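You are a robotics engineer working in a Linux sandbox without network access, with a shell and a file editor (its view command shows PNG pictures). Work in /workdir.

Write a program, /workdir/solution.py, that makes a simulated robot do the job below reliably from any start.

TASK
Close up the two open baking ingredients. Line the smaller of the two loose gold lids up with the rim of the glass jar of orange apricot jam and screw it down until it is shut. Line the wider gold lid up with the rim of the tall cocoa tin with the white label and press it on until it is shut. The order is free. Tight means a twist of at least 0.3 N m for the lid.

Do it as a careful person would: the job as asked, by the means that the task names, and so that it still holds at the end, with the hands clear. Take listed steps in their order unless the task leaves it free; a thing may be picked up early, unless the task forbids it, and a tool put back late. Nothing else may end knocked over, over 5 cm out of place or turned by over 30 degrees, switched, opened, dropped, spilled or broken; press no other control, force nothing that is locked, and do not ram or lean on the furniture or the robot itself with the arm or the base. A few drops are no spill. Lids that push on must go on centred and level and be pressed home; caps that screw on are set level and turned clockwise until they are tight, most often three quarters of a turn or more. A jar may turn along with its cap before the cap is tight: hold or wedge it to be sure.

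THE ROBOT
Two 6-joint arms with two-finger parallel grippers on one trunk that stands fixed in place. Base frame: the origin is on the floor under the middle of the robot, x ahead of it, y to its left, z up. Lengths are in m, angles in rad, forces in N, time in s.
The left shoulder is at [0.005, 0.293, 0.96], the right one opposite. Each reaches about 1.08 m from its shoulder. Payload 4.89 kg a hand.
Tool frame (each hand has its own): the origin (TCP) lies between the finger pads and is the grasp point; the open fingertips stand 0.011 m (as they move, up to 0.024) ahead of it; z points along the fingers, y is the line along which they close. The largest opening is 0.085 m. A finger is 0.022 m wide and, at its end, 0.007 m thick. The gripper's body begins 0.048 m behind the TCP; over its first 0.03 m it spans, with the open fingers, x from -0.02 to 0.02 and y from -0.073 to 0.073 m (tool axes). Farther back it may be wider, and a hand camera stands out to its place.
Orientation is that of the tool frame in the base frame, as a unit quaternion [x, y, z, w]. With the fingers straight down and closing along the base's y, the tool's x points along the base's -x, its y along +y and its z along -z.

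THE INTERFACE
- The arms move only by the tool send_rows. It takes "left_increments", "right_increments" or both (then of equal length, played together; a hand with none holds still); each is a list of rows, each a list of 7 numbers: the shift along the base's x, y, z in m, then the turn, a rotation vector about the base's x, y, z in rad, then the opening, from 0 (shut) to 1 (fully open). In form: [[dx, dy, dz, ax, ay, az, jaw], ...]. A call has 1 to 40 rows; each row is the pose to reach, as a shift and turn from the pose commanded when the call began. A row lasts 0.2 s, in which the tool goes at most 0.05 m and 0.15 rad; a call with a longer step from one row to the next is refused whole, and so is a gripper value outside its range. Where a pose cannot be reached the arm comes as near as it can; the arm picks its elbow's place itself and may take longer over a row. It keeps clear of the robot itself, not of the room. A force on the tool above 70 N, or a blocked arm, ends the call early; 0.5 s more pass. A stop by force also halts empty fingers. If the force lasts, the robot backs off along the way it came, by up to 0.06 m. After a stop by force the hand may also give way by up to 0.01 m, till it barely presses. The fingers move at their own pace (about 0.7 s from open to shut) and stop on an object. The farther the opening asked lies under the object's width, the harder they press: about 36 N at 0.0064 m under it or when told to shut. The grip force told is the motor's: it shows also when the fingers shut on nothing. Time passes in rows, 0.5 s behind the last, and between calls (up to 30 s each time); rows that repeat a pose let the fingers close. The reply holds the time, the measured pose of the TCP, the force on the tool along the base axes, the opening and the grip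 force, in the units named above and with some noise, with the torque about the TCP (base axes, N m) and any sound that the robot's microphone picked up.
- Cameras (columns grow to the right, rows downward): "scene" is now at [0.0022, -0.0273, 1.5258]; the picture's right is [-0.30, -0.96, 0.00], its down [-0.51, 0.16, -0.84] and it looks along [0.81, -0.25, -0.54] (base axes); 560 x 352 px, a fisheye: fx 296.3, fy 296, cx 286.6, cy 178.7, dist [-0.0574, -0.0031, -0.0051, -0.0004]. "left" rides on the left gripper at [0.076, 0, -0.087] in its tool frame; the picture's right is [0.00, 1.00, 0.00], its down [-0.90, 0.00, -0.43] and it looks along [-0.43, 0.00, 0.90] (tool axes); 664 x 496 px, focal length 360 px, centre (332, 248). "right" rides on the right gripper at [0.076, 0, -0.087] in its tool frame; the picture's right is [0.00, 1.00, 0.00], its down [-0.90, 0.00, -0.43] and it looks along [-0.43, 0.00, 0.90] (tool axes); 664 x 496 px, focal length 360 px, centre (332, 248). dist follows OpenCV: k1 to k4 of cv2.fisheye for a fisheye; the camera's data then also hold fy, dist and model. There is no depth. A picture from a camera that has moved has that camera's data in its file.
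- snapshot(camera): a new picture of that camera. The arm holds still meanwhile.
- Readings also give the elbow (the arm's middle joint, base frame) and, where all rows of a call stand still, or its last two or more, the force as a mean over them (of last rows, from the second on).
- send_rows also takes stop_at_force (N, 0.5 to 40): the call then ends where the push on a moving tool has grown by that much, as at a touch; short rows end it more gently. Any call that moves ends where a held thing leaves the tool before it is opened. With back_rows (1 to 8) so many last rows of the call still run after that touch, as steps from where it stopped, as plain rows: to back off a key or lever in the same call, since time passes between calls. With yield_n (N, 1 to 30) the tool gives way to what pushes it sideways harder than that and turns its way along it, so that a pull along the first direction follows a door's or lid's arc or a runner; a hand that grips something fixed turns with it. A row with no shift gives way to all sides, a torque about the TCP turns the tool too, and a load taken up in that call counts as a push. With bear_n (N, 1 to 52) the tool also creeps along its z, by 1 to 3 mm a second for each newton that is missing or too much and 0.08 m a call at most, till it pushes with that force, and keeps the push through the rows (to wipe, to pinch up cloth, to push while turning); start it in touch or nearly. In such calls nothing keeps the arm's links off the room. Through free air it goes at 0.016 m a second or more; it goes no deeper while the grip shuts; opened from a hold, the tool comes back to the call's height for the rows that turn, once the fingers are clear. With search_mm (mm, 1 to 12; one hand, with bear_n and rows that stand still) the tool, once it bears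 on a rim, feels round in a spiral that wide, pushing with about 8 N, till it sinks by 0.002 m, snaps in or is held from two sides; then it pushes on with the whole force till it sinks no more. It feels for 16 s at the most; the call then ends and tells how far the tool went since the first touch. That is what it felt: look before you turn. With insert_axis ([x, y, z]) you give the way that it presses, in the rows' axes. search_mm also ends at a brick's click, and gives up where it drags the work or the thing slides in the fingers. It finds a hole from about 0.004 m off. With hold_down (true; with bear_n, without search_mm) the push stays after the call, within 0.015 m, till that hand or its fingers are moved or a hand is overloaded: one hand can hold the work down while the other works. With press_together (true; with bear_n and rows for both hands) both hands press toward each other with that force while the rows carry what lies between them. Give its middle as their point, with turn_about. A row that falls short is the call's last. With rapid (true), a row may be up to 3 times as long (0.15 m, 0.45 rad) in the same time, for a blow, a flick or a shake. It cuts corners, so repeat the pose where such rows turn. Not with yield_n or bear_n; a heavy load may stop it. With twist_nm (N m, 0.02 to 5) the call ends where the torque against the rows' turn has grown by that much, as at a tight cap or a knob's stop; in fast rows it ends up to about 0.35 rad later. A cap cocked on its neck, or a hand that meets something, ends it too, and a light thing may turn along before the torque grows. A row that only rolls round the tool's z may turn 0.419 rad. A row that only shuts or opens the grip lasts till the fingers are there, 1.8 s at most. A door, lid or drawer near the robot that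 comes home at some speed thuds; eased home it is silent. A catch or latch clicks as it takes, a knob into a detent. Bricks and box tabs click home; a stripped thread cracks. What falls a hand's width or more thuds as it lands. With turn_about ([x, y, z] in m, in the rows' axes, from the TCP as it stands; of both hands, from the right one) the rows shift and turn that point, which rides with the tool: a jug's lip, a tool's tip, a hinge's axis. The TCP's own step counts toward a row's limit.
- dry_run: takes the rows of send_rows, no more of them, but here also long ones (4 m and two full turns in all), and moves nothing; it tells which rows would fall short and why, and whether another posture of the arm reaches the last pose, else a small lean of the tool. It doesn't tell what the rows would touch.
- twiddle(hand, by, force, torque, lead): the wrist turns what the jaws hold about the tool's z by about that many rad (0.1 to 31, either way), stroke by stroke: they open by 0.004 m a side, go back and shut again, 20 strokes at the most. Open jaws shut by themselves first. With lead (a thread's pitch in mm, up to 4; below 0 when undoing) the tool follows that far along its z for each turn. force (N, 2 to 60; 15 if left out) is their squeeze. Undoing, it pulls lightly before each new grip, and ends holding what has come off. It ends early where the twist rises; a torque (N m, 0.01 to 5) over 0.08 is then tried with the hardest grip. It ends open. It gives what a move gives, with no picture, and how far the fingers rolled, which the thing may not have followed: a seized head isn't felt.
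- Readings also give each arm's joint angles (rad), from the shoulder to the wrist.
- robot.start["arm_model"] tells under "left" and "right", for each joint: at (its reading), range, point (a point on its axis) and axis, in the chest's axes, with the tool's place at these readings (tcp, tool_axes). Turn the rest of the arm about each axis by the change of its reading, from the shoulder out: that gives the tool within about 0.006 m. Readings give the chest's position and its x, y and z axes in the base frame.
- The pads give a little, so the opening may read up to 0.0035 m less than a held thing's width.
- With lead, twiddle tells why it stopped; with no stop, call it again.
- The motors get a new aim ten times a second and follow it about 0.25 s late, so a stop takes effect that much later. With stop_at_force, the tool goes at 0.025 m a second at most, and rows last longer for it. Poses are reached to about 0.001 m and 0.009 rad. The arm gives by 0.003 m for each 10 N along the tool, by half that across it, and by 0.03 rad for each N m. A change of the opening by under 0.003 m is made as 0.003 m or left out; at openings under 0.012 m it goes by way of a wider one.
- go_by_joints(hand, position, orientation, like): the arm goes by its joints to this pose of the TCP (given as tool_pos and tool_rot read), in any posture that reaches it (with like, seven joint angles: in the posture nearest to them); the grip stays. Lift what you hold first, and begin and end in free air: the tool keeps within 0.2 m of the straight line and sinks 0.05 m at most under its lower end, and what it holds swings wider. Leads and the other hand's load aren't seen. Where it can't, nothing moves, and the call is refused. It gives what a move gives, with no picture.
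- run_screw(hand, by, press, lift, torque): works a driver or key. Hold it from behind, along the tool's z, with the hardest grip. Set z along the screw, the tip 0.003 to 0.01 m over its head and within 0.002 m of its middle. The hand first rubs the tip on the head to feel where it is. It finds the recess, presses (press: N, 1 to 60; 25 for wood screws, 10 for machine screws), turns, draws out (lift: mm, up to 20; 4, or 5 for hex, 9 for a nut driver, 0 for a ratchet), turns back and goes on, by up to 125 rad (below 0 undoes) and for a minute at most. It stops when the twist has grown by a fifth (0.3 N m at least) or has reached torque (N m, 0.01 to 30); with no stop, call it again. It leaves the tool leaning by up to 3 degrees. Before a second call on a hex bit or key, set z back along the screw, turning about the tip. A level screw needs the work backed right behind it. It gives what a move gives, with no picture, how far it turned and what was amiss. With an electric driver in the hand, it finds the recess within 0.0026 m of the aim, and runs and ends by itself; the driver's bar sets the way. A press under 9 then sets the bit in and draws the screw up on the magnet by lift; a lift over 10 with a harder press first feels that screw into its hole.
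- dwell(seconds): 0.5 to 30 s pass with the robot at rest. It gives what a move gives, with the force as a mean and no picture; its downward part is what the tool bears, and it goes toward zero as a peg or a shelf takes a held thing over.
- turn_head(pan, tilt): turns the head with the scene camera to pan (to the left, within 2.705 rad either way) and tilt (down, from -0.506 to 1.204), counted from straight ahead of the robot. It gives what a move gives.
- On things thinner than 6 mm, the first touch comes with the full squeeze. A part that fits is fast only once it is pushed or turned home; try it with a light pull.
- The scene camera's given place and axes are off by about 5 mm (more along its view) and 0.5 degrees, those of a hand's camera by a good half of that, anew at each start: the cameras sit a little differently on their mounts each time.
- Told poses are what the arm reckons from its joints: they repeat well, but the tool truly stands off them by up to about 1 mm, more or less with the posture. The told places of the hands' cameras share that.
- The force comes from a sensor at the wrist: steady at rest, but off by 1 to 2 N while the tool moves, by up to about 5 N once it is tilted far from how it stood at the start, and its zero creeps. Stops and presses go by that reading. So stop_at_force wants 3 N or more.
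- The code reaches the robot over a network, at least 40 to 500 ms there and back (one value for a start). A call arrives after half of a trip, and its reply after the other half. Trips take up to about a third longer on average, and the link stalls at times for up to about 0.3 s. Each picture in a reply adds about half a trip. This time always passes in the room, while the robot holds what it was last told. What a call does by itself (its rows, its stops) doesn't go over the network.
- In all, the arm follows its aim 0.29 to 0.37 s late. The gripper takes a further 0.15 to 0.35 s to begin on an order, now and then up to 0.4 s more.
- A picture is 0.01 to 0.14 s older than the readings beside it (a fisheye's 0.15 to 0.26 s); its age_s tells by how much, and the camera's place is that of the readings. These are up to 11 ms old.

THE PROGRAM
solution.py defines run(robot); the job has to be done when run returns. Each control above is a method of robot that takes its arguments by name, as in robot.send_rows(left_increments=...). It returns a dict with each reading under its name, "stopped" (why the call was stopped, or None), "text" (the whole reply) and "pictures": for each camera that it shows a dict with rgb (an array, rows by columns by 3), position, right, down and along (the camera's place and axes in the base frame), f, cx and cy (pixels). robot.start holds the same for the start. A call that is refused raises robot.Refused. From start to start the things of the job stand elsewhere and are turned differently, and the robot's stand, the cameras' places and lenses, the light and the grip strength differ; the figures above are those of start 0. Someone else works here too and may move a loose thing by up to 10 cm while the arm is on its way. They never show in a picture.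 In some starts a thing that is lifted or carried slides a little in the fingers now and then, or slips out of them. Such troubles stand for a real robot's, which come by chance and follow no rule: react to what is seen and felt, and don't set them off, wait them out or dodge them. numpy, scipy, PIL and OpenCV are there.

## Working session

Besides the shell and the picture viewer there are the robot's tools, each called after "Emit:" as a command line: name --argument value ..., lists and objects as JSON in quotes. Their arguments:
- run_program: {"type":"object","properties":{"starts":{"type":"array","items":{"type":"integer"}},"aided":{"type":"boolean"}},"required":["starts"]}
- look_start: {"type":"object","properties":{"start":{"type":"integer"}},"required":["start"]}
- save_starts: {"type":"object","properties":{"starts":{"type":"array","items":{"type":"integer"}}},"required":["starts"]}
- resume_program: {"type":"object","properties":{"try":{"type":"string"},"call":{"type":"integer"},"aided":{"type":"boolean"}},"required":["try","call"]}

Start 0 reads:
time_s: 0.0
left_tool_pos: [0.4637, 0.1001, 1.1936]
left_tool_rot: [0.0, 1.0, 0.0, 0.0]
left_wrist_force: [0.0, 0.0, 0.0]
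left_moment: [0.0, 0.0, 0.0]
left_grip_width: 0.0852
left_finger_force: 0.0
left_joint angles: [0.407, 0.019, 0.0, 1.422, 1.442, 1.571, 0.407]
left_elbow: [0.0651, 0.4099, 1.3851]
right_tool_pos: [0.4892, -0.2742, 1.2322]
right_tool_rot: [0.001, 1.0, 0.0, 0.0]
right_wrist_force: [0.0, 0.0, 0.0]
right_moment: [0.0, 0.0, 0.0]
right_grip_width: 0.0852
right_finger_force: 0.1
right_joint angles: [0.028, -0.113, 0.0, 1.447, 1.333, 1.571, 0.03]
right_elbow: [0.012, -0.4141, 1.3819]
chest position: [0.0001, -0.0, 0.9601]
chest axes: [[1.0, -0.0002, 0.0], [0.0002, 1.0, 0.0], [0.0, 0.0, 1.0]]
head pan, tilt: [-0.3, 0.567]
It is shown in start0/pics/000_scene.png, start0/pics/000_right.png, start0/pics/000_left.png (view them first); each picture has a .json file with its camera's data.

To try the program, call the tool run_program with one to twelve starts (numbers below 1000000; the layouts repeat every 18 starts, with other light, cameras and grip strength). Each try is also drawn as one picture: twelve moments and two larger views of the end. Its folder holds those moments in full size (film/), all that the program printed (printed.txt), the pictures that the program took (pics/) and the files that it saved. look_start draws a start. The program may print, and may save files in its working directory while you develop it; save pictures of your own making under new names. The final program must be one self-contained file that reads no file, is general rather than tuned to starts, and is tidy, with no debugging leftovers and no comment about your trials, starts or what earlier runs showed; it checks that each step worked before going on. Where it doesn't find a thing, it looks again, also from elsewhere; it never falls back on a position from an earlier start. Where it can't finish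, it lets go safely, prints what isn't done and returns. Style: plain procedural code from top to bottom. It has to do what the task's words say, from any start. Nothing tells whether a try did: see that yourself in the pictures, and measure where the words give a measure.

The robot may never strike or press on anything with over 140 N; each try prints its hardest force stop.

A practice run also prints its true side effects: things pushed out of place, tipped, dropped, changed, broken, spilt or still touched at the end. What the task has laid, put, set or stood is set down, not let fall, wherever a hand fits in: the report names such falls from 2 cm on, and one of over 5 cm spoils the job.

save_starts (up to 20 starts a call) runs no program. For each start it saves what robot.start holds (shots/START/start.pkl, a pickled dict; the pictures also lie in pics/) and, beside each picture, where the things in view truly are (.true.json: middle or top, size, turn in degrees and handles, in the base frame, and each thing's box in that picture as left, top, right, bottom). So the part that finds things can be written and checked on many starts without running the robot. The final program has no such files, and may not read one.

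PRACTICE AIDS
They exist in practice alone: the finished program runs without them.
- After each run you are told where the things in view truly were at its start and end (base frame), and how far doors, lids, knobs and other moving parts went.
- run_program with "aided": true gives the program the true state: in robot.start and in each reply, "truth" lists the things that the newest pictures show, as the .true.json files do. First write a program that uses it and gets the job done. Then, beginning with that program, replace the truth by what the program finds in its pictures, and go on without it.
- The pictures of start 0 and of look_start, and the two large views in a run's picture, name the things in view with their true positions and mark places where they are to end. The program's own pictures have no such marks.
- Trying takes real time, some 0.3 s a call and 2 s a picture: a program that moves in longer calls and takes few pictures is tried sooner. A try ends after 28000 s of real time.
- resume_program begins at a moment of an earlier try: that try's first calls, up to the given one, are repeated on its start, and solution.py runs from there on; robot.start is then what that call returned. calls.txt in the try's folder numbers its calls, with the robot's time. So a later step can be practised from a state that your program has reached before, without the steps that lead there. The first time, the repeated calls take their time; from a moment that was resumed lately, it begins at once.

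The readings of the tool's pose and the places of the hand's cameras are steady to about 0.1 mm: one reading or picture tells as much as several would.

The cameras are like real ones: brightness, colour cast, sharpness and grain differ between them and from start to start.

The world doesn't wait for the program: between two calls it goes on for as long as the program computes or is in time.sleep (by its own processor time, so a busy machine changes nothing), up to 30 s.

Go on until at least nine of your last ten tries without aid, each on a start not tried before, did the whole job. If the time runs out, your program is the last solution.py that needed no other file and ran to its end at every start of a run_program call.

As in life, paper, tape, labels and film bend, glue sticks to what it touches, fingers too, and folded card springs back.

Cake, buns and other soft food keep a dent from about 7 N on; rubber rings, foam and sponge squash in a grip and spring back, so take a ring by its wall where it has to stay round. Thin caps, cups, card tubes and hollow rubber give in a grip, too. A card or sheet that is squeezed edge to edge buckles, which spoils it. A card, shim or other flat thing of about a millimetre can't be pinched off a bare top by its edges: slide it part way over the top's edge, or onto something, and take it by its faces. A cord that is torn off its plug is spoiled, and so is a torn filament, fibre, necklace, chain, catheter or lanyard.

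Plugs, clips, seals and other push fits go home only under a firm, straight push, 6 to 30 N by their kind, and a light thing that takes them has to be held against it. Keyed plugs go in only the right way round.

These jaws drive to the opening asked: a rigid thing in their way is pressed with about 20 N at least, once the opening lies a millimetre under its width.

```bash
cd /workdir; ls -laR . | head -50; cat start0/pics/*.json; nproc; free -g; python3 -c "import cv2, scipy, numpy; print(cv2.__version__, scipy.__version__, numpy.__version__)"
```

```text
.:
total 16
drwxr-xr-x  4 agent agent 4096 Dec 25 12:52 .
drwxr-xr-x 22 root  root  4096 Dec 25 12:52 ..
drwxr-xr-x  2 agent agent 4096 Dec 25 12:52 pics
drwxr-xr-x  3 agent agent 4096 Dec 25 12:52 start0

./pics:
total 8
drwxr-xr-x 2 agent agent 4096 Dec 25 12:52 .
drwxr-xr-x 4 agent agent 4096 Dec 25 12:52 ..

./start0:
total 12
drwxr-xr-x 3 agent agent 4096 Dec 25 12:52 .
drwxr-xr-x 4 agent agent 4096 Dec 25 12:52 ..
drwxr-xr-x 2 agent agent 4096 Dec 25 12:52 pics

./start0/pics:
total 1376
drwxr-xr-x 2 agent agent   4096 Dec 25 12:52 .
drwxr-xr-x 3 agent agent   4096 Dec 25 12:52 ..
-rw-r--r-- 1 agent agent    196 Jan  1  1970 000_left.json
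-rw-r--r-- 1 agent agent 534229 Jan  1  1970 000_left.png
-rw-r--r-- 1 agent agent    195 Jan  1  1970 000_right.json
-rw-r--r-- 1 agent agent 550497 Jan  1  1970 000_right.png
-rw-r--r-- 1 agent agent    277 Jan  1  1970 000_scene.json
-rw-r--r-- 1 agent agent 297412 Jan  1  1970 000_scene.png
{"position": [0.3862, 0.1001, 1.2799], "right": [-0.0002, 1.0, 0.0016], "down": [0.9024, -0.0005, 0.4309], "along": [0.4309, 0.0016, -0.9024], "f": 359.5, "cx": 332.0, "cy": 248.0, "age_s": 0.064}{"position": [0.4125, -0.274, 1.3203], "right": [0.0006, 1.0, 0.0015], "down": [0.9029, -0.0012, 0.4299], "along": [0.4299, 0.0011, -0.9029], "f": 359.5, "cx": 332.0, "cy": 248.0, "age_s": 0.077}{"position": [0.0022, -0.0273, 1.5258], "right": [-0.2956, -0.9553, 0.0], "down": [-0.5133, 0.1588, -0.8434], "along": [0.8057, -0.2493, -0.5373], "f": 296.3, "cx": 286.6, "cy": 178.7, "fy": 296.0, "dist": [-0.0574, -0.0031, -0.0051, -0.0004], "model": "fisheye", "age_s": 0.2}2
               total        used        free      shared  buff/cache   available
Mem:               3           0           3           0           0           3
Swap:              0           0           0
4.12.0 1.16.1 2.3.5
```

View /workdir/start0/pics/000_scene.png

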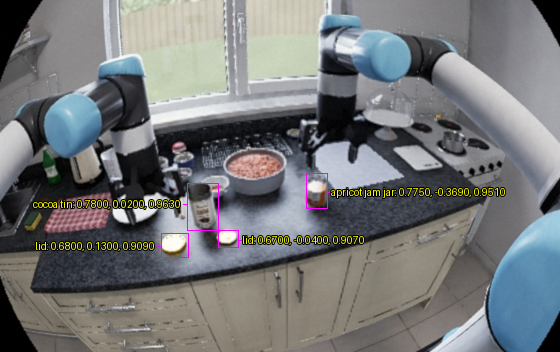

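View /workdir/start0/pics/000_right.png

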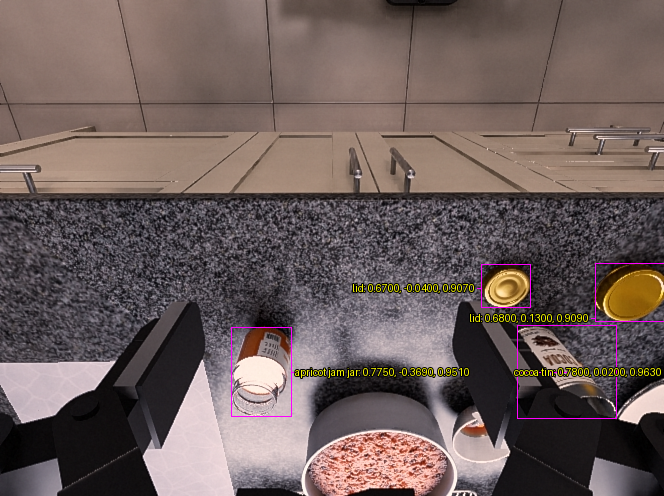

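View /workdir/start0/pics/000_left.png

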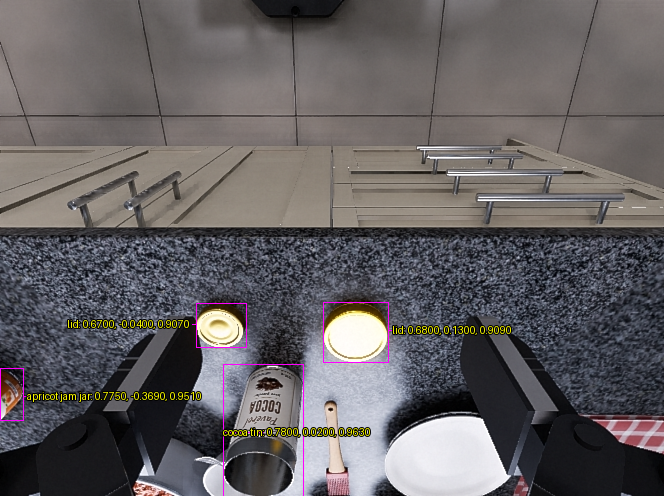

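Emit:
save_starts --starts '[0,1,2,3,4,5,6,7,8,9,10,11,12,13,14,15,16,17]'

```text
shots/0: start.pkl, pics/000_scene.true.json, pics/000_right.true.json, pics/000_left.true.json
shots/1: start.pkl, pics/000_scene.true.json, pics/000_right.true.json, pics/000_left.true.json
shots/2: start.pkl, pics/000_scene.true.json, pics/000_right.true.json, pics/000_left.true.json
shots/3: start.pkl, pics/000_scene.true.json, pics/000_right.true.json, pics/000_left.true.json
shots/4: start.pkl, pics/000_scene.true.json, pics/000_right.true.json, pics/000_left.true.json
shots/5: start.pkl, pics/000_scene.true.json, pics/000_right.true.json, pics/000_left.true.json
shots/6: start.pkl, pics/000_scene.true.json, pics/000_right.true.json, pics/000_left.true.json
shots/7: start.pkl, pics/000_scene.true.json, pics/000_right.true.json, pics/000_left.true.json
shots/8: start.pkl, pics/000_scene.true.json, pics/000_right.true.json, pics/000_left.true.json
shots/9: start.pkl, pics/000_scene.true.json, pics/000_right.true.json, pics/000_left.true.json
shots/10: start.pkl, pics/000_scene.true.json, pics/000_right.true.json, pics/000_left.true.json
shots/11: start.pkl, pics/000_scene.true.json, pics/000_right.true.json, pics/000_left.true.json
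shots/12: start.pkl, pics/000_scene.true.json, pics/000_right.true.json, pics/000_left.true.json
shots/13: start.pkl, pics/000_scene.true.json, pics/000_right.true.json, pics/000_left.true.json
shots/14: start.pkl, pics/000_scene.true.json, pics/000_right.true.json, pics/000_left.true.json
shots/15: start.pkl, pics/000_scene.true.json, pics/000_right.true.json, pics/000_left.true.json
shots/16: start.pkl, pics/000_scene.true.json, pics/000_right.true.json, pics/000_left.true.json
shots/17: start.pkl, pics/000_scene.true.json, pics/000_right.true.json, pics/000_left.true.json
```

```bash
cd /workdir; cat shots/0/pics/000_scene.true.json; echo; cat shots/1/pics/000_left.true.json; echo; python3 -c "
import pickle, numpy as np
d=pickle.load(open('shots/0/start.pkl','rb'))
for k,v in d.items():
    if k=='pictures':
        for c,p in v.items(): print(c,{a:(b if a!='rgb' else b.shape) for a,b in p.items()})
    else: print(k,repr(v))
"
```

```text
{"time_s": 0.0, "things": [{"name": "apricot jam jar", "centre": [0.775, -0.369, 0.951], "size": [0.072, 0.072, 0.103], "yaw": 165.0, "tilt": 0, "foot_top_z": [0.9, 1.003], "box": [306, 173, 327, 208]}, {"name": "cocoa tin", "centre": [0.78, 0.02, 0.963], "size": [0.078, 0.078, 0.126], "yaw": -90.0, "tilt": 0, "foot_top_z": [0.9, 1.026], "box": [187, 183, 218, 230]}, {"name": "lid", "centre": [0.68, 0.13, 0.909], "size": [0.086, 0.086, 0.018], "yaw": -90.0, "tilt": 0, "foot_top_z": [0.9, 0.918], "box": [161, 233, 188, 257]}, {"name": "lid", "centre": [0.67, -0.04, 0.907], "size": [0.061, 0.061, 0.014], "yaw": -90.0, "tilt": 0, "foot_top_z": [0.9, 0.914], "box": [218, 230, 238, 247]}]}
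{"time_s": 0.0, "things": [{"name": "apricot jam jar", "centre": [0.598, -0.276, 0.951], "size": [0.072, 0.072, 0.103], "yaw": -135.0, "tilt": 0, "foot_top_z": [0.9, 1.003], "box": [17, 285, 116, 374]}, {"name": "cocoa tin", "centre": [0.563, -0.157, 0.963], "size": [0.078, 0.078, 0.126], "yaw": 131.0, "tilt": 0, "foot_top_z": [0.9, 1.026], "box": [89, 258, 204, 372]}, {"name": "lid", "centre": [0.63, 0.13, 0.909], "size": [0.086, 0.086, 0.018], "yaw": -90.0, "tilt": 0, "foot_top_z": [0.9, 0.918], "box": [354, 300, 412, 353]}, {"name": "lid", "centre": [0.62, -0.04, 0.907], "size": [0.061, 0.061, 0.014], "yaw": -90.0, "tilt": 0, "foot_top_z": [0.9, 0.914], "box": [241, 300, 285, 340]}]}
stopped None
text 'time_s: 0.0\nleft_tool_pos: [0.4637, 0.1001, 1.1936]\nleft_tool_rot: [0.0, 1.0, 0.0, 0.0]\nleft_wrist_force: [0.0, 0.0, 0.0]\nleft_moment: [0.0, 0.0, 0.0]\nleft_grip_width: 0.0852\nleft_finger_force: 0.0\nleft_joint angles: [0.407, 0.019, 0.0, 1.422, 1.442, 1.571, 0.407]\nleft_elbow: [0.0651, 0.4099, 1.3851]\nright_tool_pos: [0.4892, -0.2742, 1.2322]\nright_tool_rot: [0.001, 1.0, 0.0, 0.0]\nright_wrist_force: [0.0, 0.0, 0.0]\nright_moment: [0.0, 0.0, 0.0]\nright_grip_width: 0.0852\nright_finger_force: 0.1\nright_joint angles: [0.028, -0.113, 0.0, 1.447, 1.333, 1.571, 0.03]\nright_elbow: [0.012, -0.4141, 1.3819]\nchest position: [0.0001, -0.0, 0.9601]\nchest axes: [[1.0, -0.0002, 0.0], [0.0002, 1.0, 0.0], [0.0, 0.0, 1.0]]\nhead pan, tilt: [-0.3, 0.567]'
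time_s 0.0
left_tool_pos [0.4637, 0.1001, 1.1936]
left_tool_rot [0.0, 1.0, 0.0, 0.0]
left_wrist_force [0.0, 0.0, 0.0]
left_moment [0.0, 0.0, 0.0]
left_grip_width 0.0852
left_finger_force 0.0
left_joint angles [0.407, 0.019, 0.0, 1.422, 1.442, 1.571, 0.407]
left_elbow [0.0651, 0.4099, 1.3851]
right_tool_pos [0.4892, -0.2742, 1.2322]
right_tool_rot [0.001, 1.0, 0.0, 0.0]
right_wrist_force [0.0, 0.0, 0.0]
right_moment [0.0, 0.0, 0.0]
right_grip_width 0.0852
right_finger_force 0.1
right_joint angles [0.028, -0.113, 0.0, 1.447, 1.333, 1.571, 0.03]
right_elbow [0.012, -0.4141, 1.3819]
chest position [0.0001, -0.0, 0.9601]
chest axes [[1.0, -0.0002, 0.0], [0.0002, 1.0, 0.0], [0.0, 0.0, 1.0]]
head pan, tilt [-0.3, 0.567]
scene {'position': array([ 0.0022, -0.0273,  1.5258]), 'right': array([-0.2956, -0.9553,  0.    ]), 'down': array([-0.5133,  0.1588, -0.8434]), 'along': array([ 0.8057, -0.2493, -0.5373]), 'f': 296.3, 'cx': 286.6, 'cy': 178.7, 'fy': 296.0, 'dist': array([-0.0574, -0.0031, -0.0051, -0.0004]), 'model': 'fisheye', 'age_s': 0.2, 'rgb': (352, 560, 3)}
right {'position': array([ 0.4125, -0.274 ,  1.3203]), 'right': array([6.0e-04, 1.0e+00, 1.5e-03]), 'down': array([ 0.9029, -0.0012,  0.4299]), 'along': array([ 0.4299,  0.0011, -0.9029]), 'f': 359.5, 'cx': 332.0, 'cy': 248.0, 'age_s': 0.077, 'rgb': (496, 664, 3)}
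left {'position': array([0.3862, 0.1001, 1.2799]), 'right': array([-2.0e-04,  1.0e+00,  1.6e-03]), 'down': array([ 9.024e-01, -5.000e-04,  4.309e-01]), 'along': array([ 0.4309,  0.0016, -0.9024]), 'f': 359.5, 'cx': 332.0, 'cy': 248.0, 'age_s': 0.064, 'rgb': (496, 664, 3)}
arm_model {'left': {'at': [0.40684, 0.01955, 0.0, 1.42192, 1.44199, 1.57097, 0.40631], 'range': [[-2.96706, 2.96706], [-1.65806, 1.95477], [0.0, 0.0], [0.03491, 2.86234], [-1.15192, 4.76475], [-2.96706, 2.96706], [-3.05433, 3.05433]], 'point': [[0.06, 0.42, 0.0], [0.0054, 0.2933, 0.0], [0.0054, 0.2933, 0.0], [0.0649, 0.4103, 0.4249], [0.4219, 0.2565, 0.4755], [0.3716, 0.1398, 0.4755], [0.4635, 0.1003, 0.3755]], 'axis': [[0.0, 0.0, -1.0], [0.3956, 0.9184, 0.0], [0.0, 0.0, 0.0], [0.3956, 0.9184, 0.0], [-0.3956, -0.9184, 0.0], [0.9184, -0.3956, 0.0004], [-0.0005, 0.0001, 1.0]], 'slides': [False, False, False, False, False, False, False], 'tcp': [0.4636, 0.1003, 0.2335], 'tool_axes': [[-1.0, 0.0004, -0.0005], [0.0004, 1.0, -0.0001], [0.0005, -0.0001, -1.0]]}, 'right': {'at': [0.02827, -0.11275, 0.0, 1.4467, 1.33326, 1.57115, 0.02967], 'range': [[-2.96706, 2.96706], [-1.65806, 1.95477], [0.0, 0.0], [0.03491, 2.86234], [-1.15192, 4.76475], [-2.96706, 2.96706], [-3.05433, 3.05433]], 'point': [[0.06, -0.42, 0.0], [0.0561, -0.2821, 0.0], [0.0561, -0.2821, 0.0], [0.012, -0.4144, 0.4223], [0.3929, -0.4036, 0.5143], [0.3893, -0.2766, 0.5143], [0.4892, -0.2738, 0.4142]], 'axis': [[0.0, 0.0, 1.0], [-0.0283, 0.9996, 0.0], [0.0, 0.0, 0.0], [-0.0283, 0.9996, 0.0], [0.0283, -0.9996, 0.0], [-0.9996, -0.0283, 0.0007], [-0.0006, -0.0004, -1.0]], 'slides': [False, False, False, False, False, False, False], 'tcp': [0.4891, -0.2739, 0.2722], 'tool_axes': [[-1.0, 0.0013, 0.0006], [0.0013, 1.0, -0.0004], [-0.0006, -0.0004, -1.0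]]}}
```

```bash
cd /workdir; cat > tab.py <<'E'
import pickle, json, numpy as np, cv2, sys
ims=[]
for s in range(18):
    d=pickle.load(open(f'shots/{s}/start.pkl','rb'))
    th={}
    for c in ['scene','left','right']:
        for t in json.load(open(f'shots/{s}/pics/000_{c}.true.json'))['things']:
            th[(t['name'],tuple(t['size']))]=t
    print(s,d['left_tool_pos'],d['right_tool_pos'],d['head pan, tilt'], d['chest position'], d['left_tool_rot'],d['right_tool_rot'])
    for k,t in sorted(th.items()): print('    ',t['name'],t['centre'],t['size'],t['yaw'],t['foot_top_z'])
    ims.append(d['pictures']['scene']['rgb'])
print([i.shape for i in ims])
ims=[cv2.resize(i,(560,352)) for i in ims]
for k in range(2):
    m=np.vstack([np.hstack(ims[9*k+3*r:9*k+3*r+3]) for r in range(3)])
    cv2.imwrite(f'scene_m{k}.png',m[:,:,::-1])
E
python3 tab.py
```

```text
0 [0.4637, 0.1001, 1.1936] [0.4892, -0.2742, 1.2322] [-0.3, 0.567] [0.0001, -0.0, 0.9601] [0.0, 1.0, 0.0, 0.0] [0.001, 1.0, 0.0, 0.0]
     apricot jam jar [0.775, -0.369, 0.951] [0.072, 0.072, 0.103] 165.0 [0.9, 1.003]
     cocoa tin [0.78, 0.02, 0.963] [0.078, 0.078, 0.126] -90.0 [0.9, 1.026]
     lid [0.67, -0.04, 0.907] [0.061, 0.061, 0.014] -90.0 [0.9, 0.914]
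     lid [0.68, 0.13, 0.909] [0.086, 0.086, 0.018] -90.0 [0.9, 0.918]
1 [0.383, 0.0593, 1.2403] [0.4459, -0.3404, 1.215] [-0.239, 0.693] [-0.0001, 0.0001, 0.9601] [0.0, 1.0, 0.0, -0.001] [-0.001, 1.0, 0.0, 0.001]
     apricot jam jar [0.598, -0.276, 0.951] [0.072, 0.072, 0.103] -135.0 [0.9, 1.003]
     cocoa tin [0.563, -0.157, 0.963] [0.078, 0.078, 0.126] 131.0 [0.9, 1.026]
     lid [0.62, -0.04, 0.907] [0.061, 0.061, 0.014] -90.0 [0.9, 0.914]
     lid [0.63, 0.13, 0.909] [0.086, 0.086, 0.018] -90.0 [0.9, 0.918]
2 [0.526, 0.195, 1.181] [0.4989, -0.2553, 1.2331] [0.04, 0.977] [-0.0001, -0.0, 0.96] [0.001, 1.0, 0.0, 0.0] [0.0, 1.0, 0.0, 0.0]
     apricot jam jar [0.641, -0.208, 0.951] [0.072, 0.072, 0.103] -17.0 [0.9, 1.003]
     cocoa tin [0.73, -0.03, 0.963] [0.078, 0.078, 0.126] -90.0 [0.9, 1.026]
     lid [0.62, -0.09, 0.907] [0.061, 0.061, 0.014] -90.0 [0.9, 0.914]
     lid [0.63, 0.08, 0.909] [0.086, 0.086, 0.018] -90.0 [0.9, 0.918]
     side plate [0.858, 0.23, 0.91] [0.2, 0.197, 0.02] -90.0 [0.9, 0.92]
3 [0.441, 0.1743, 1.2334] [0.5539, -0.3279, 1.1912] [-0.04, 0.752] [0.0002, -0.0002, 0.9601] [0.0, 1.0, 0.0, 0.0] [0.001, 1.0, 0.001, 0.0]
     apricot jam jar [0.776, -0.223, 0.951] [0.072, 0.072, 0.103] -69.0 [0.9, 1.003]
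     cocoa tin [0.78, 0.02, 0.963] [0.078, 0.078, 0.126] -90.0 [0.9, 1.026]
     lid [0.67, -0.04, 0.907] [0.061, 0.061, 0.014] -90.0 [0.9, 0.914]
     lid [0.68, 0.13, 0.909] [0.086, 0.086, 0.018] -90.0 [0.9, 0.918]
4 [0.375, 0.1019, 1.2376] [0.5052, -0.2426, 1.1979] [-0.099, 0.522] [0.0, -0.0002, 0.9599] [-0.001, 1.0, 0.0, 0.0] [0.0, 1.0, -0.001, -0.001]
     apricot jam jar [0.824, -0.192, 0.951] [0.072, 0.072, 0.103] -14.0 [0.9, 1.003]
     cocoa tin [0.83, 0.02, 0.963] [0.078, 0.078, 0.126] -90.0 [0.9, 1.026]
     lid [0.72, -0.04, 0.907] [0.061, 0.061, 0.014] -90.0 [0.9, 0.914]
5 [0.4558, 0.1326, 1.222] [0.4851, -0.2796, 1.1862] [0.298, 0.944] [-0.0001, 0.0002, 0.96] [0.0, 1.0, 0.0, 0.0] [0.001, 1.0, 0.0, -0.001]
     apricot jam jar [0.77, -0.224, 0.951] [0.072, 0.072, 0.103] 151.0 [0.9, 1.003]
     cocoa tin [0.78, -0.03, 0.963] [0.078, 0.078, 0.126] -90.0 [0.9, 1.026]
     lid [0.67, -0.09, 0.907] [0.061, 0.061, 0.014] -90.0 [0.9, 0.914]
     lid [0.68, 0.08, 0.909] [0.086, 0.086, 0.018] -90.0 [0.9, 0.918]
6 [0.4535, 0.139, 1.2078] [0.458, -0.3239, 1.2143] [-0.492, 0.321] [0.0001, 0.0, 0.9601] [0.0, 1.0, 0.0, 0.0] [0.0, 1.0, 0.0, 0.0]
     apricot jam jar [0.787, -0.227, 0.951] [0.072, 0.072, 0.103] 155.0 [0.9, 1.003]
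     cocoa tin [0.78, -0.03, 0.963] [0.078, 0.078, 0.126] -90.0 [0.9, 1.026]
     lid [0.67, -0.09, 0.907] [0.061, 0.061, 0.014] -90.0 [0.9, 0.914]
     lid [0.68, 0.08, 0.909] [0.086, 0.086, 0.018] -90.0 [0.9, 0.918]
7 [0.3821, 0.0681, 1.2492] [0.4996, -0.2542, 1.1641] [0.066, 0.696] [0.0001, -0.0, 0.9598] [0.0, 1.0, -0.001, 0.001] [0.001, 1.0, 0.0, 0.0]
     apricot jam jar [0.631, -0.337, 0.951] [0.072, 0.072, 0.103] 178.0 [0.9, 1.003]
     cocoa tin [0.83, -0.03, 0.963] [0.078, 0.078, 0.126] -90.0 [0.9, 1.026]
     lid [0.72, -0.09, 0.907] [0.061, 0.061, 0.014] -90.0 [0.9, 0.914]
8 [0.5114, 0.2306, 1.1696] [0.4739, -0.2996, 1.1912] [-0.215, 0.623] [-0.0001, -0.0001, 0.9599] [0.001, 1.0, 0.0, 0.0] [0.001, 1.0, 0.0, 0.0]
     apricot jam jar [0.665, -0.203, 0.951] [0.072, 0.072, 0.103] -22.0 [0.9, 1.003]
     cocoa tin [0.73, 0.02, 0.963] [0.078, 0.078, 0.126] -90.0 [0.9, 1.026]
     lid [0.62, -0.04, 0.907] [0.061, 0.061, 0.014] -90.0 [0.9, 0.914]
     lid [0.63, 0.13, 0.909] [0.086, 0.086, 0.018] -90.0 [0.9, 0.918]
     side plate [0.858, 0.28, 0.91] [0.2, 0.197, 0.02] -90.0 [0.9, 0.92]
9 [0.5247, 0.1974, 1.196] [0.4697, -0.3049, 1.2302] [-0.517, 0.698] [-0.0, 0.0, 0.96] [0.0, 1.0, 0.0, 0.0] [0.0, 1.0, 0.0, 0.0]
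     apricot jam jar [0.702, -0.208, 0.951] [0.072, 0.072, 0.103] 104.0 [0.9, 1.003]
     cocoa tin [0.78, -0.03, 0.963] [0.078, 0.078, 0.126] -90.0 [0.9, 1.026]
     lid [0.67, -0.09, 0.907] [0.061, 0.061, 0.014] -90.0 [0.9, 0.914]
     lid [0.68, 0.08, 0.909] [0.086, 0.086, 0.018] -90.0 [0.9, 0.918]
10 [0.3841, 0.0543, 1.2667] [0.468, -0.3087, 1.2487] [-0.412, 0.709] [0.0001, 0.0, 0.96] [0.0, 1.0, 0.0, 0.0] [0.0, 1.0, 0.0, 0.0]
     apricot jam jar [0.649, -0.259, 0.951] [0.072, 0.072, 0.103] -12.0 [0.9, 1.003]
     cocoa tin [0.837, -0.158, 0.963] [0.078, 0.078, 0.126] -113.0 [0.9, 1.026]
11 [0.5195, 0.2109, 1.1976] [0.5175, -0.2147, 1.2081] [-0.183, 0.538] [-0.0001, -0.0, 0.96] [0.001, 1.0, 0.0, 0.0] [0.0, 1.0, 0.001, -0.001]
     apricot jam jar [0.802, -0.341, 0.951] [0.072, 0.072, 0.103] -149.0 [0.9, 1.003]
     cocoa tin [0.78, 0.07, 0.963] [0.078, 0.078, 0.126] -90.0 [0.9, 1.026]
     lid [0.67, 0.01, 0.907] [0.061, 0.061, 0.014] -90.0 [0.9, 0.914]
     lid [0.68, 0.18, 0.909] [0.086, 0.086, 0.018] -90.0 [0.9, 0.918]
12 [0.3846, 0.0535, 1.2584] [0.5634, -0.3985, 1.2101] [-0.511, 0.398] [0.0001, -0.0002, 0.96] [0.0, 1.0, 0.0, 0.0] [0.0, 1.0, -0.001, 0.0]
     apricot jam jar [0.684, -0.411, 0.951] [0.072, 0.072, 0.103] 30.0 [0.9, 1.003]
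     cocoa tin [0.759, -0.036, 0.963] [0.078, 0.078, 0.126] -103.0 [0.9, 1.026]
     lid [0.67, -0.09, 0.907] [0.061, 0.061, 0.014] -90.0 [0.9, 0.914]
13 [0.3646, 0.1331, 1.2555] [0.4855, -0.2804, 1.2458] [-0.304, 1.002] [0.0002, 0.0001, 0.96] [0.0, 1.0, 0.0, 0.0] [0.0, 1.0, 0.0, 0.0]
     apricot jam jar [0.663, -0.336, 0.951] [0.072, 0.072, 0.103] 153.0 [0.9, 1.003]
     cocoa tin [0.733, 0.233, 0.963] [0.078, 0.078, 0.126] -80.0 [0.9, 1.026]
14 [0.5304, 0.1814, 1.177] [0.4825, -0.2854, 1.2077] [-0.283, 0.564] [-0.0001, -0.0, 0.96] [0.0, 1.0, 0.0, 0.0] [0.0, 1.0, 0.0, 0.001]
     apricot jam jar [0.595, -0.154, 0.951] [0.072, 0.072, 0.103] 93.0 [0.9, 1.003]
     cocoa tin [0.73, 0.02, 0.963] [0.078, 0.078, 0.126] -90.0 [0.9, 1.026]
     lid [0.62, -0.04, 0.907] [0.061, 0.061, 0.014] -90.0 [0.9, 0.914]
     lid [0.63, 0.13, 0.909] [0.086, 0.086, 0.018] -90.0 [0.9, 0.918]
     pastry brush [0.862, 0.105, 0.906] [0.206, 0.036, 0.011] 4.0 [0.9, 0.911]
     side plate [0.858, 0.28, 0.91] [0.2, 0.197, 0.02] -90.0 [0.9, 0.92]
15 [0.4542, 0.1369, 1.2003] [0.5742, -0.318, 1.1738] [-0.182, 0.988] [-0.0, 0.0002, 0.9601] [0.001, 1.0, 0.001, 0.0] [0.0, 1.0, -0.001, 0.0]
     apricot jam jar [0.703, -0.286, 0.951] [0.072, 0.072, 0.103] -150.0 [0.9, 1.003]
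     cocoa tin [0.743, -0.168, 0.963] [0.078, 0.078, 0.126] -148.0 [0.9, 1.026]
     lid [0.67, -0.04, 0.907] [0.061, 0.061, 0.014] -90.0 [0.9, 0.914]
     lid [0.68, 0.13, 0.909] [0.086, 0.086, 0.018] -90.0 [0.9, 0.918]
16 [0.3595, 0.1464, 1.266] [0.4283, -0.2025, 1.2619] [-0.29, 0.754] [-0.0, -0.0001, 0.9601] [0.0, 1.0, 0.0, 0.0] [0.0, 1.0, 0.0, 0.0]
     apricot jam jar [0.648, -0.144, 0.951] [0.072, 0.072, 0.103] 24.0 [0.9, 1.003]
     cocoa tin [0.804, -0.101, 0.963] [0.078, 0.078, 0.126] 179.0 [0.9, 1.026]
17 [0.5603, 0.2323, 1.1597] [0.4336, -0.1913, 1.2635] [-0.454, 0.897] [-0.0, 0.0, 0.9599] [0.0, 1.0, 0.0, 0.0] [0.0, 1.0, 0.0, 0.0]
     apricot jam jar [0.679, -0.263, 0.951] [0.072, 0.072, 0.103] -98.0 [0.9, 1.003]
     cocoa tin [0.78, 0.02, 0.963] [0.078, 0.078, 0.126] -90.0 [0.9, 1.026]
     lid [0.67, -0.04, 0.907] [0.061, 0.061, 0.014] -90.0 [0.9, 0.914]
     lid [0.68, 0.13, 0.909] [0.086, 0.086, 0.018] -90.0 [0.9, 0.918]
     side plate [0.908, 0.28, 0.91] [0.2, 0.197, 0.02] -90.0 [0.9, 0.92]
[(352, 560, 3), (352, 560, 3), (352, 560, 3), (352, 560, 3), (352, 560, 3), (352, 560, 3), (352, 560, 3), (352, 560, 3), (352, 560, 3), (352, 560, 3), (352, 560, 3), (352, 560, 3), (352, 560, 3), (352, 560, 3), (352, 560, 3), (352, 560, 3), (352, 560, 3), (352, 560, 3)]
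```

View /workdir/scene_m0.png

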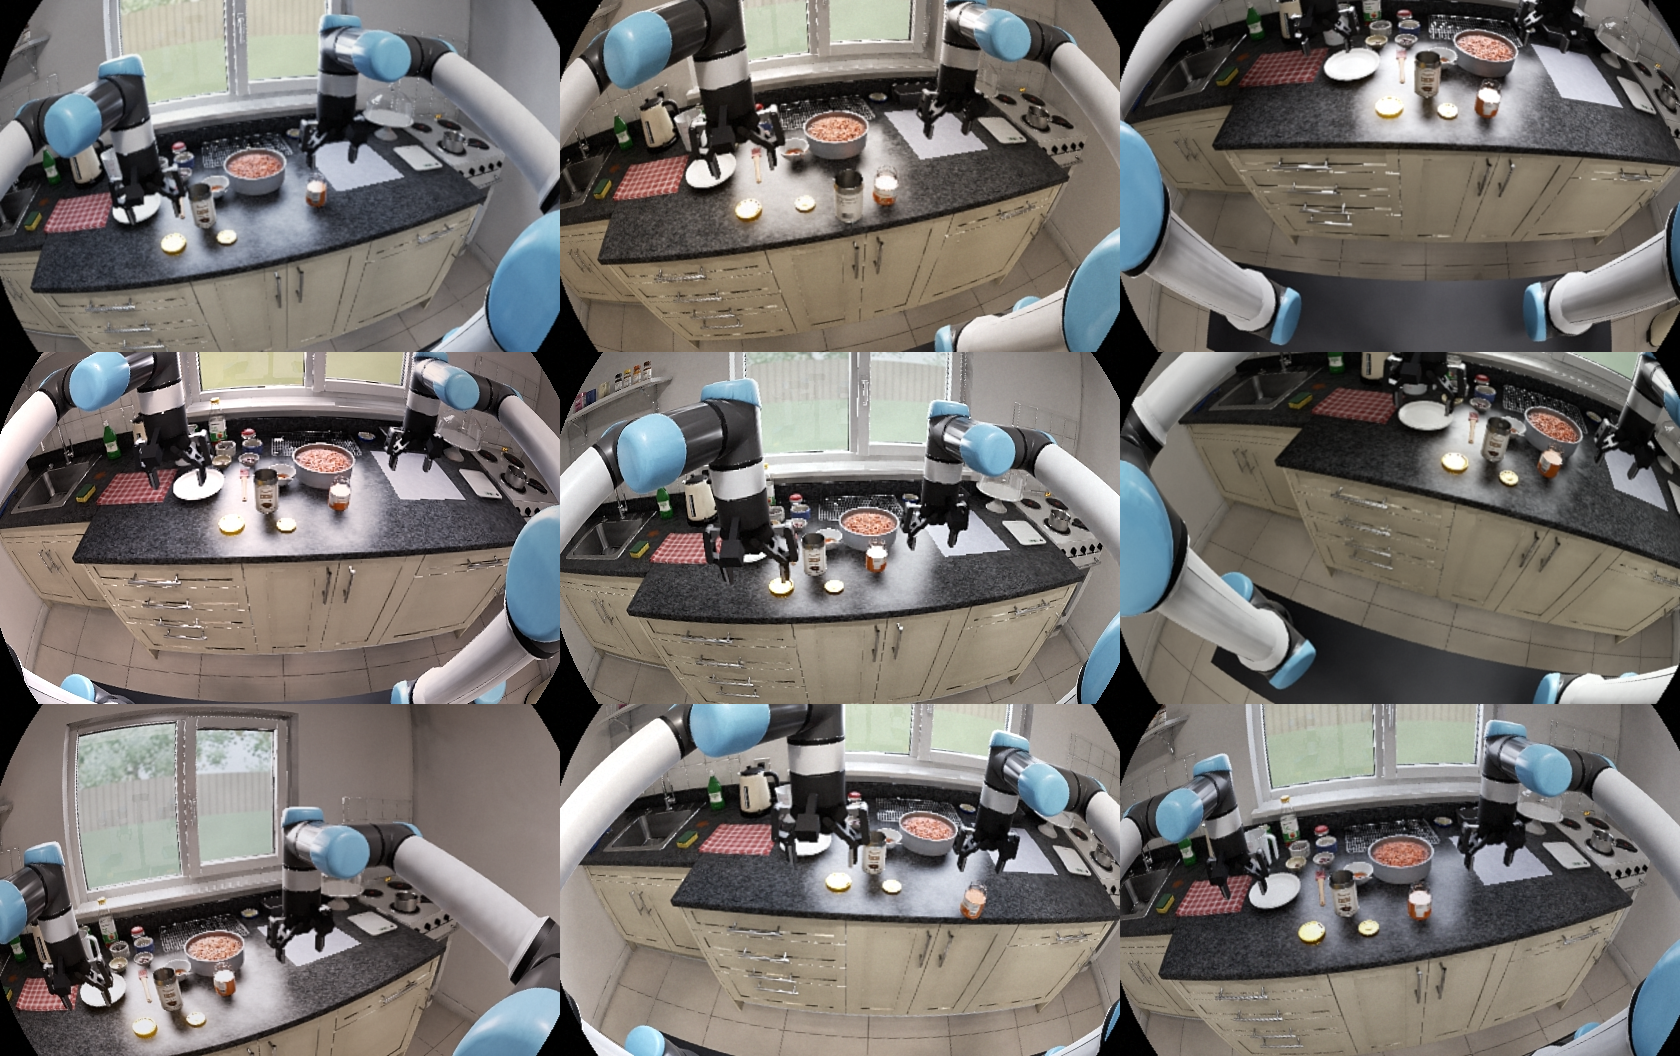

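View /workdir/scene_m1.png

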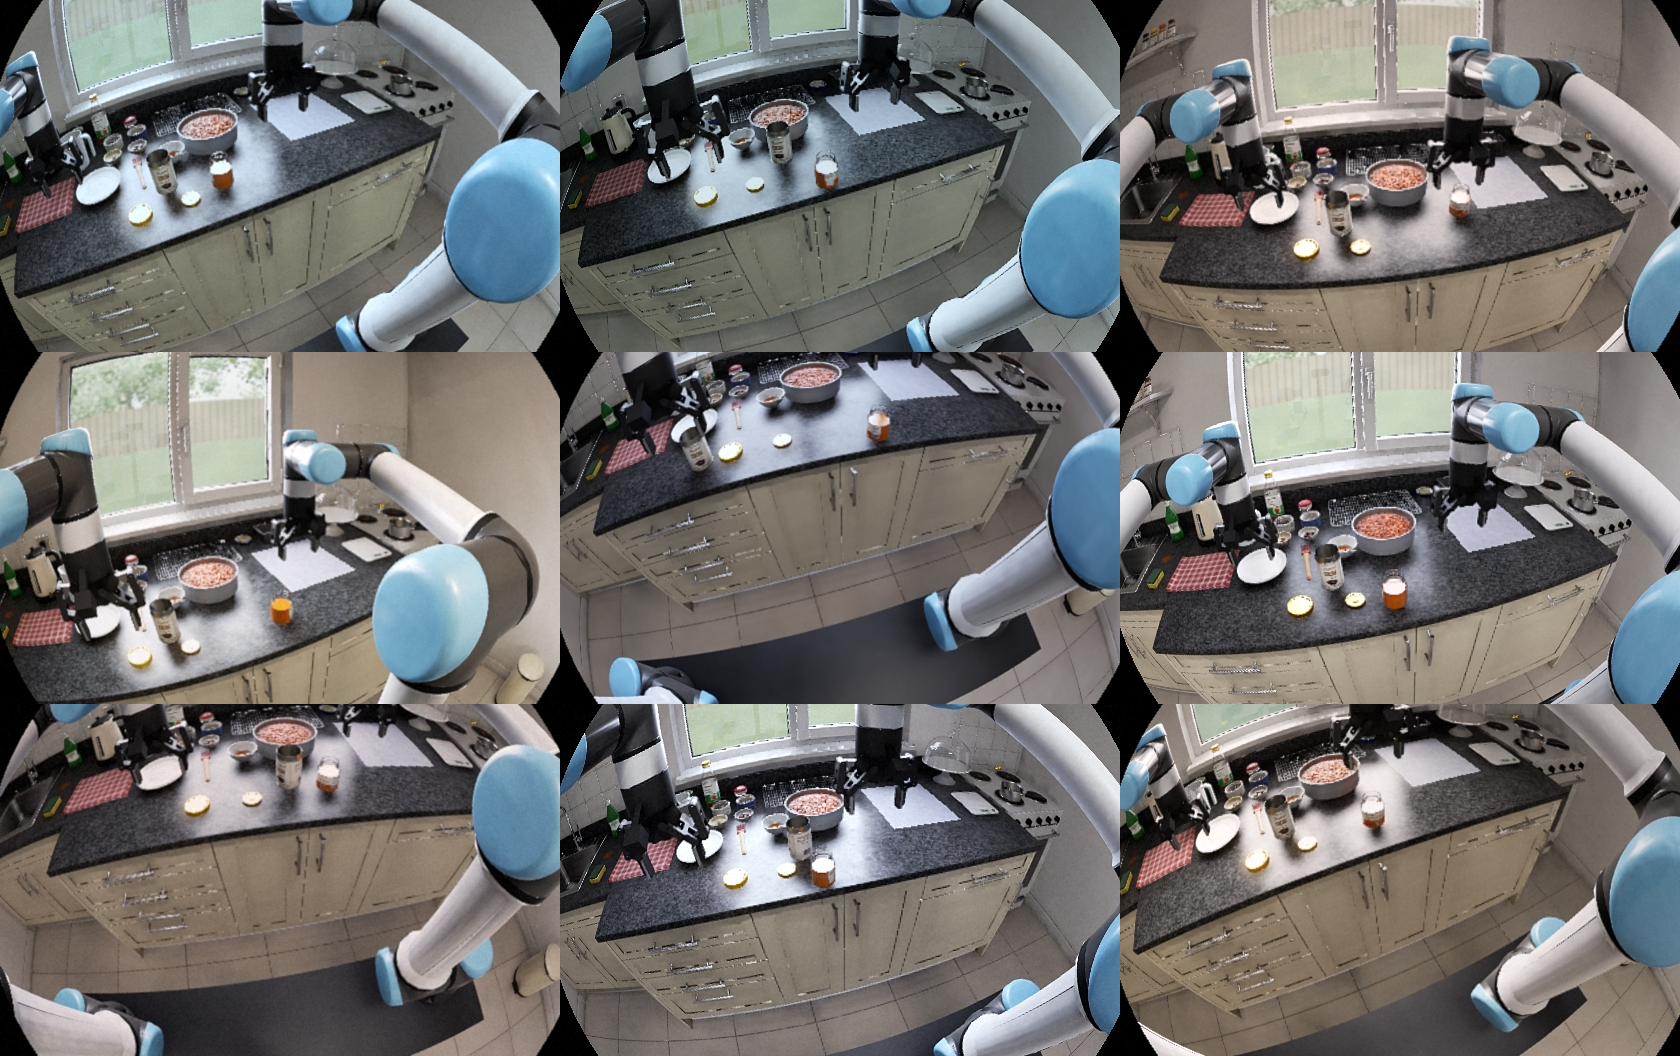

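```bash
cd /workdir; mkdir -p dev; cat > dev/lib0.py <<'E'
import numpy as np, pickle, time
from scipy.spatial.transform import Rotation as Rot
DOWN = Rot.from_quat([0,1,0,0])
S = {}
def pose(hand):
    r=S['r']; return np.array(r[hand+'_tool_pos']), Rot.from_quat(r[hand+'_tool_rot'])
def note(r, show=False):
    S['r']=r
    if 'truth' in r:
        for t in r['truth']:
            n=t['name']
            if n=='lid': n='wide' if max(t['size'])>0.075 else 'small'
            S.setdefault('truth',{})[n]=t
    if show: print(r['text'])
    return r
def brief(tag,hand):
    r=S['r']
    print(tag, 't',r['time_s'], r[hand+'_tool_pos'], r[hand+'_tool_rot'], 'F',r[hand+'_wrist_force'],'M',r[hand+'_moment'],'w',r[hand+'_grip_width'],r[hand+'_finger_force'],r['stopped'], [l for l in r['text'].split('\n') if not l.startswith(('left_','right_','chest','head','time_s'))])
def rows_to(hand,p,rot,jaw,step=0.045,turn=0.14,hold=0):
    p0,r0=pose(hand)
    d=np.asarray(p,float)-p0 if p is not None else np.zeros(3)
    a=(rot*r0.inv()).as_rotvec() if rot is not None else np.zeros(3)
    n=int(max(1,np.ceil(np.linalg.norm(d)/step),np.ceil(np.linalg.norm(a)/turn)))
    rows=[[*(d*k/n),*(a*k/n),jaw] for k in range(1,n+1)]
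    return [[float(x) for x in r] for r in rows+[rows[-1]]*hold]
def move(robot,hand,p,rot,jaw,step=0.045,turn=0.14,hold=0,tag='',**kw):
    rows=rows_to(hand,p,rot,jaw,step,turn,hold)
    r=note(robot.send_rows(**{hand+'_increments':rows},**kw))
    brief(tag,hand)
    return r
def snap(robot,cam,name=None):
    r=robot.snapshot(camera=cam)
    if 'truth' in r:
        keep=S['r']; note(r); 
        if 'left_tool_pos' not in r: S['r']=keep
    p=r['pictures'][cam]
    if name: pickle.dump((p,dict(S.get('truth',{})),{k:v for k,v in S['r'].items() if k!='pictures'}),open(name+'.pkl','wb'))
    return p
def yawed(a): return Rot.from_rotvec([0,0,a])*DOWN
def T(n): return np.array(S['truth'][n]['centre'])
E
cat dev/lib0.py - > solution.py <<'E'
def run(robot):
    note(robot.start)
    print(robot.start['truth'])
    w=T('wide'); s=T('small'); tin=T('cocoa tin'); jar=T('apricot jam jar')
    r=move(robot,'left',[w[0],w[1],1.10],DOWN,1); print(r['text'], r.keys(), r['pictures'].keys())
    snap(robot,'left','a0')
    move(robot,'left',[w[0],w[1],0.96],DOWN,1)
    r=robot.snapshot(camera='left'); print(r['text'], r.keys())
    move(robot,'left',[w[0]-0.06,w[1],0.96],Rot.from_rotvec([0,-0.7,0])*DOWN,1)
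    snap(robot,'left','a2')
    move(robot,'left',[s[0]-0.06,s[1],0.96],Rot.from_rotvec([0,-0.7,0])*DOWN,1)
    snap(robot,'left','a3')
    move(robot,'left',[s[0],s[1],0.96],DOWN,1)
    snap(robot,'left','a4')
    move(robot,'left',[s[0],s[1],1.08],DOWN,1)
    move(robot,'left',[tin[0],tin[1],1.08],DOWN,1)
    snap(robot,'left','a5')
    move(robot,'right',[jar[0],jar[1],1.06],DOWN,1)
    snap(robot,'right','a6')
    move(robot,'right',[jar[0]-0.08,jar[1],0.98],Rot.from_rotvec([0,-1.0,0])*DOWN,1)
    snap(robot,'right','a7')
    snap(robot,'scene','a8')
E
```

```text
(no output)
```

Emit:
run_program --starts '[0]' --aided true

```text
start 0: the program ran to its end; ended at 20 s after 18 calls; force stops 0; side effects: none; picture: runs/002_start0/film.png
truly, at the start (base frame, m): apricot jam jar middle [0.775, -0.369, 0.951], turned 165.0 degrees; cocoa tin middle [0.78, 0.02, 0.963], turned -90.0 degrees; lid middle [0.68, 0.13, 0.909], turned -90.0 degrees; lid middle [0.67, -0.04, 0.907], turned -90.0 degrees
truly, at the end (base frame, m): apricot jam jar middle [0.775, -0.369, 0.951], turned 165.0 degrees; cocoa tin middle [0.78, 0.02, 0.963], turned -90.0 degrees; teaspoon middle [0.884, -0.049, 0.942], turned 23.0 degrees; lid middle [0.67, -0.04, 0.907], turned -90.0 degrees; small bowl middle [0.922, -0.033, 0.925], turned -90.0 degrees; lid middle [0.68, 0.13, 0.909], turned -90.0 degrees; pastry brush middle [0.912, 0.105, 0.906], turned 4.0 degrees; glace cherry middle [1.059, 0.089, 0.916], turned 60.0 degrees; side plate middle [0.908, 0.279, 0.916], turned -70.0 degrees; fruit cake middle [0.986, -0.2, 0.93]; side plate middle [0.908, 0.28, 0.91], turned -90.0 degrees; cake tin middle [0.985, -0.2, 0.937], turned -90.0 degrees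; glace cherry middle [1.067, 0.108, 0.916], turned 10.0 degrees; glace cherry middle [1.078, 0.082, 0.916], turned -90.0 degrees; cherry dish middle [1.072, 0.095, 0.915], turned -90.0 degrees; glace cherry middle [1.085, 0.1, 0.916], turned -40.0 degrees
truly, parts that move: top drawer slides from 0 (shut) to 475 (open) mm: 0 at the start, 0 to 0 on the way, 0 at the end; second drawer slides from 0 (shut) to 475 (open) mm: 0 at the start, 0 to 0 on the way, 0 at the end; left middle cupboard door turns from 0 (shut) to 108 (open) degrees: 0 at the start, 0 to 0 on the way, 0 at the end
[0.001, 1.0, 0.0, 0.0]
right_wrist_force: [0.6, 0.6, -0.6]
right_moment: [-0.09, 0.11, 0.01]
right_grip_width: 0.0852
right_finger_force: 0.1
right_joint angles: [0.028, -0.113, 0.0, 1.447, 1.333, 1.571, 0.03]
right_elbow: [0.012, -0.4141, 1.3819]
left joints allow a turn about the tool's z of: [3.142, -2.793]
chest position: [-0.0001, -0.0001, 0.9601]
chest axes: [[1.0, 0.0, 0.0002], [0.0, 1.0, 0.0001], [-0.0002, -0.0001, 1.0]]
head pan, tilt: [-0.3, 0.567] dict_keys(['stopped', 'text', 'time_s', 'left_tool_pos', 'left_tool_rot', 'left_wrist_force', 'left_moment', 'left_grip_width', 'left_finger_force', 'left_joint angles', 'left_elbow', 'right_tool_pos', 'right_tool_rot', 'right_wrist_force', 'right_moment', 'right_grip_width', 'right_finger_force', 'right_joint angles', 'right_elbow', "left joints allow a turn about the tool's z of", 'chest position', 'chest axes', 'head pan, tilt', 'truth', 'pictures']) dict_keys([])
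 t 3.8 [0.6797, 0.13, 0.9598] [0.0, 1.0, 0.0, 0.0] F [-0.3, -0.3, 0.2] M [0.03, -0.03, 0.01] w 0.0852 0.1 None ["left joints allow a turn about the tool's z of: [3.142, -2.793]"]
taken dict_keys(['stopped', 'text', 'taken', 'truth', 'pictures'])
 t 5.8 [0.6202, 0.13, 0.9601] [0.001, 0.939, -0.002, 0.343] F [0.0, -0.8, -0.8] M [0.1, -0.03, 0.05] w 0.0852 0.1 None ["left joints allow a turn about the tool's z of: [3.316, -2.793]"]
 t 7.7 [0.6095, -0.0404, 0.9596] [-0.002, 0.94, 0.004, 0.342] F [-0.5, -0.8, -0.6] M [0.07, -0.07, 0.04] w 0.0852 0.1 None ["left joints allow a turn about the tool's z of: [3.491, -2.443]"]
 t 9.7 [0.6696, -0.0398, 0.9606] [0.001, 1.0, -0.003, 0.002] F [-0.2, 0.0, -0.5] M [-0.01, -0.02, 0.04] w 0.0852 0.0 None ["left joints allow a turn about the tool's z of: [3.491, -2.443]"]
 t 11.3 [0.6709, -0.04, 1.0795] [0.001, 1.0, 0.001, 0.001] F [-0.5, -0.3, 0.3] M [0.0, -0.08, 0.0] w 0.0852 0.0 None ["left joints allow a turn about the tool's z of: [3.491, -2.443]"]
 t 13.5 [0.7793, 0.0193, 1.0805] [-0.003, 1.0, 0.001, 0.001] F [-0.1, 0.3, 0.2] M [-0.04, 0.01, -0.01] w 0.0852 0.1 None ["left joints allow a turn about the tool's z of: [3.316, -2.618]"]
 t 16.2 [0.7749, -0.3689, 1.0603] [0.001, 1.0, 0.0, -0.002] F [0.1, 0.8, -0.8] M [-0.12, 0.03, -0.01] w 0.0852 0.2 None ["right joints allow a turn about the tool's z of: [3.142, -2.793]"]
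 t 19.0 [0.6949, -0.3687, 0.9798] [0.0, 0.877, 0.0, 0.481] F [0.6, 3.4, -2.9] M [-0.19, -0.22, -0.4] w 0.0852 0.0 None ["right joints allow a turn about the tool's z of: [3.142, -2.793]"]
```

```bash
cd /workdir; ls -R runs/002_start0 | head -60; cat runs/002_start0/calls.txt | cut -c1-200 | head -5; head -c 1500 runs/002_start0/printed.txt
```

```text
runs/002_start0:
a0.pkl
a2.pkl
a3.pkl
a4.pkl
a5.pkl
a6.pkl
a7.pkl
a8.pkl
calls.txt
film
film.png
pics
printed.txt
solution.py

runs/002_start0/film:
00_0s.png
01_0s.png
02_6s.png
03_6s.png
04_11s.png
05_11s.png
06_16s.png
07_16s.png
08_19s.png
09_19s.png
10_20s.png
11_20s.png

runs/002_start0/pics:
000_left.json
000_left.png
000_right.json
000_right.png
000_scene.json
000_scene.png
002_left.json
002_left.png
004_left.json
004_left.png
007_left.json
007_left.png
009_left.json
009_left.png
011_left.json
011_left.png
015_left.json
015_left.png
017_right.json
017_right.png
020_right.json
020_right.png
021_scene.json
021_scene.png
1 1.9 s send_rows
2 2.1 s snapshot
3 3.8 s send_rows
4 3.9 s snapshot
5 5.8 s send_rows
[{'name': 'apricot jam jar', 'centre': [0.775, -0.369, 0.951], 'size': [0.072, 0.072, 0.103], 'yaw': 165.0, 'tilt': 0, 'foot_top_z': [0.9, 1.003]}, {'name': 'cocoa tin', 'centre': [0.78, 0.02, 0.963], 'size': [0.078, 0.078, 0.126], 'yaw': -90.0, 'tilt': 0, 'foot_top_z': [0.9, 1.026]}, {'name': 'lid', 'centre': [0.68, 0.13, 0.909], 'size': [0.086, 0.086, 0.018], 'yaw': -90.0, 'tilt': 0, 'foot_top_z': [0.9, 0.918]}, {'name': 'lid', 'centre': [0.67, -0.04, 0.907], 'size': [0.061, 0.061, 0.014], 'yaw': -90.0, 'tilt': 0, 'foot_top_z': [0.9, 0.914]}]
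 t 1.9 [0.6802, 0.1304, 1.1] [0.0, 1.0, 0.0, -0.001] F [0.1, -0.4, 0.4] M [0.02, 0.02, 0.02] w 0.0852 0.1 None ["left joints allow a turn about the tool's z of: [3.142, -2.793]"]
time_s: 1.9
left_tool_pos: [0.6802, 0.1304, 1.1]
left_tool_rot: [0.0, 1.0, 0.0, -0.001]
left_wrist_force: [0.1, -0.4, 0.4]
left_moment: [0.02, 0.02, 0.02]
left_grip_width: 0.0852
left_finger_force: 0.1
left_joint angles: [0.239, 0.438, 0.0, 1.14, 1.576, 1.569, 0.239]
left_elbow: [0.2331, 0.37, 1.345]
right_tool_pos: [0.4889, -0.2742, 1.2324]
right_tool_rot: [0.001, 1.0, 0.0, 0.0]
right_wrist_force: [0.6, 0.6, -0.6]
right_moment: [-0.09, 0.11, 0.01]
right_grip_width: 0.0852
right_finger_force: 0.1
right_joint angles: [0.028, -0.113, 0.0, 1.447, 1.333, 1.571, 0.03]
right_elbow: [0.012, -0.4141, 1.3819]
left joints allow a turn about the tool's z of: [3.142, -2.793]
chest position: [-0.0001, -0.0001, 0.9601]
chest axes: [[1.0, 0.0, 0.0002], [0.0, 1.0, 0.0001], [-
```

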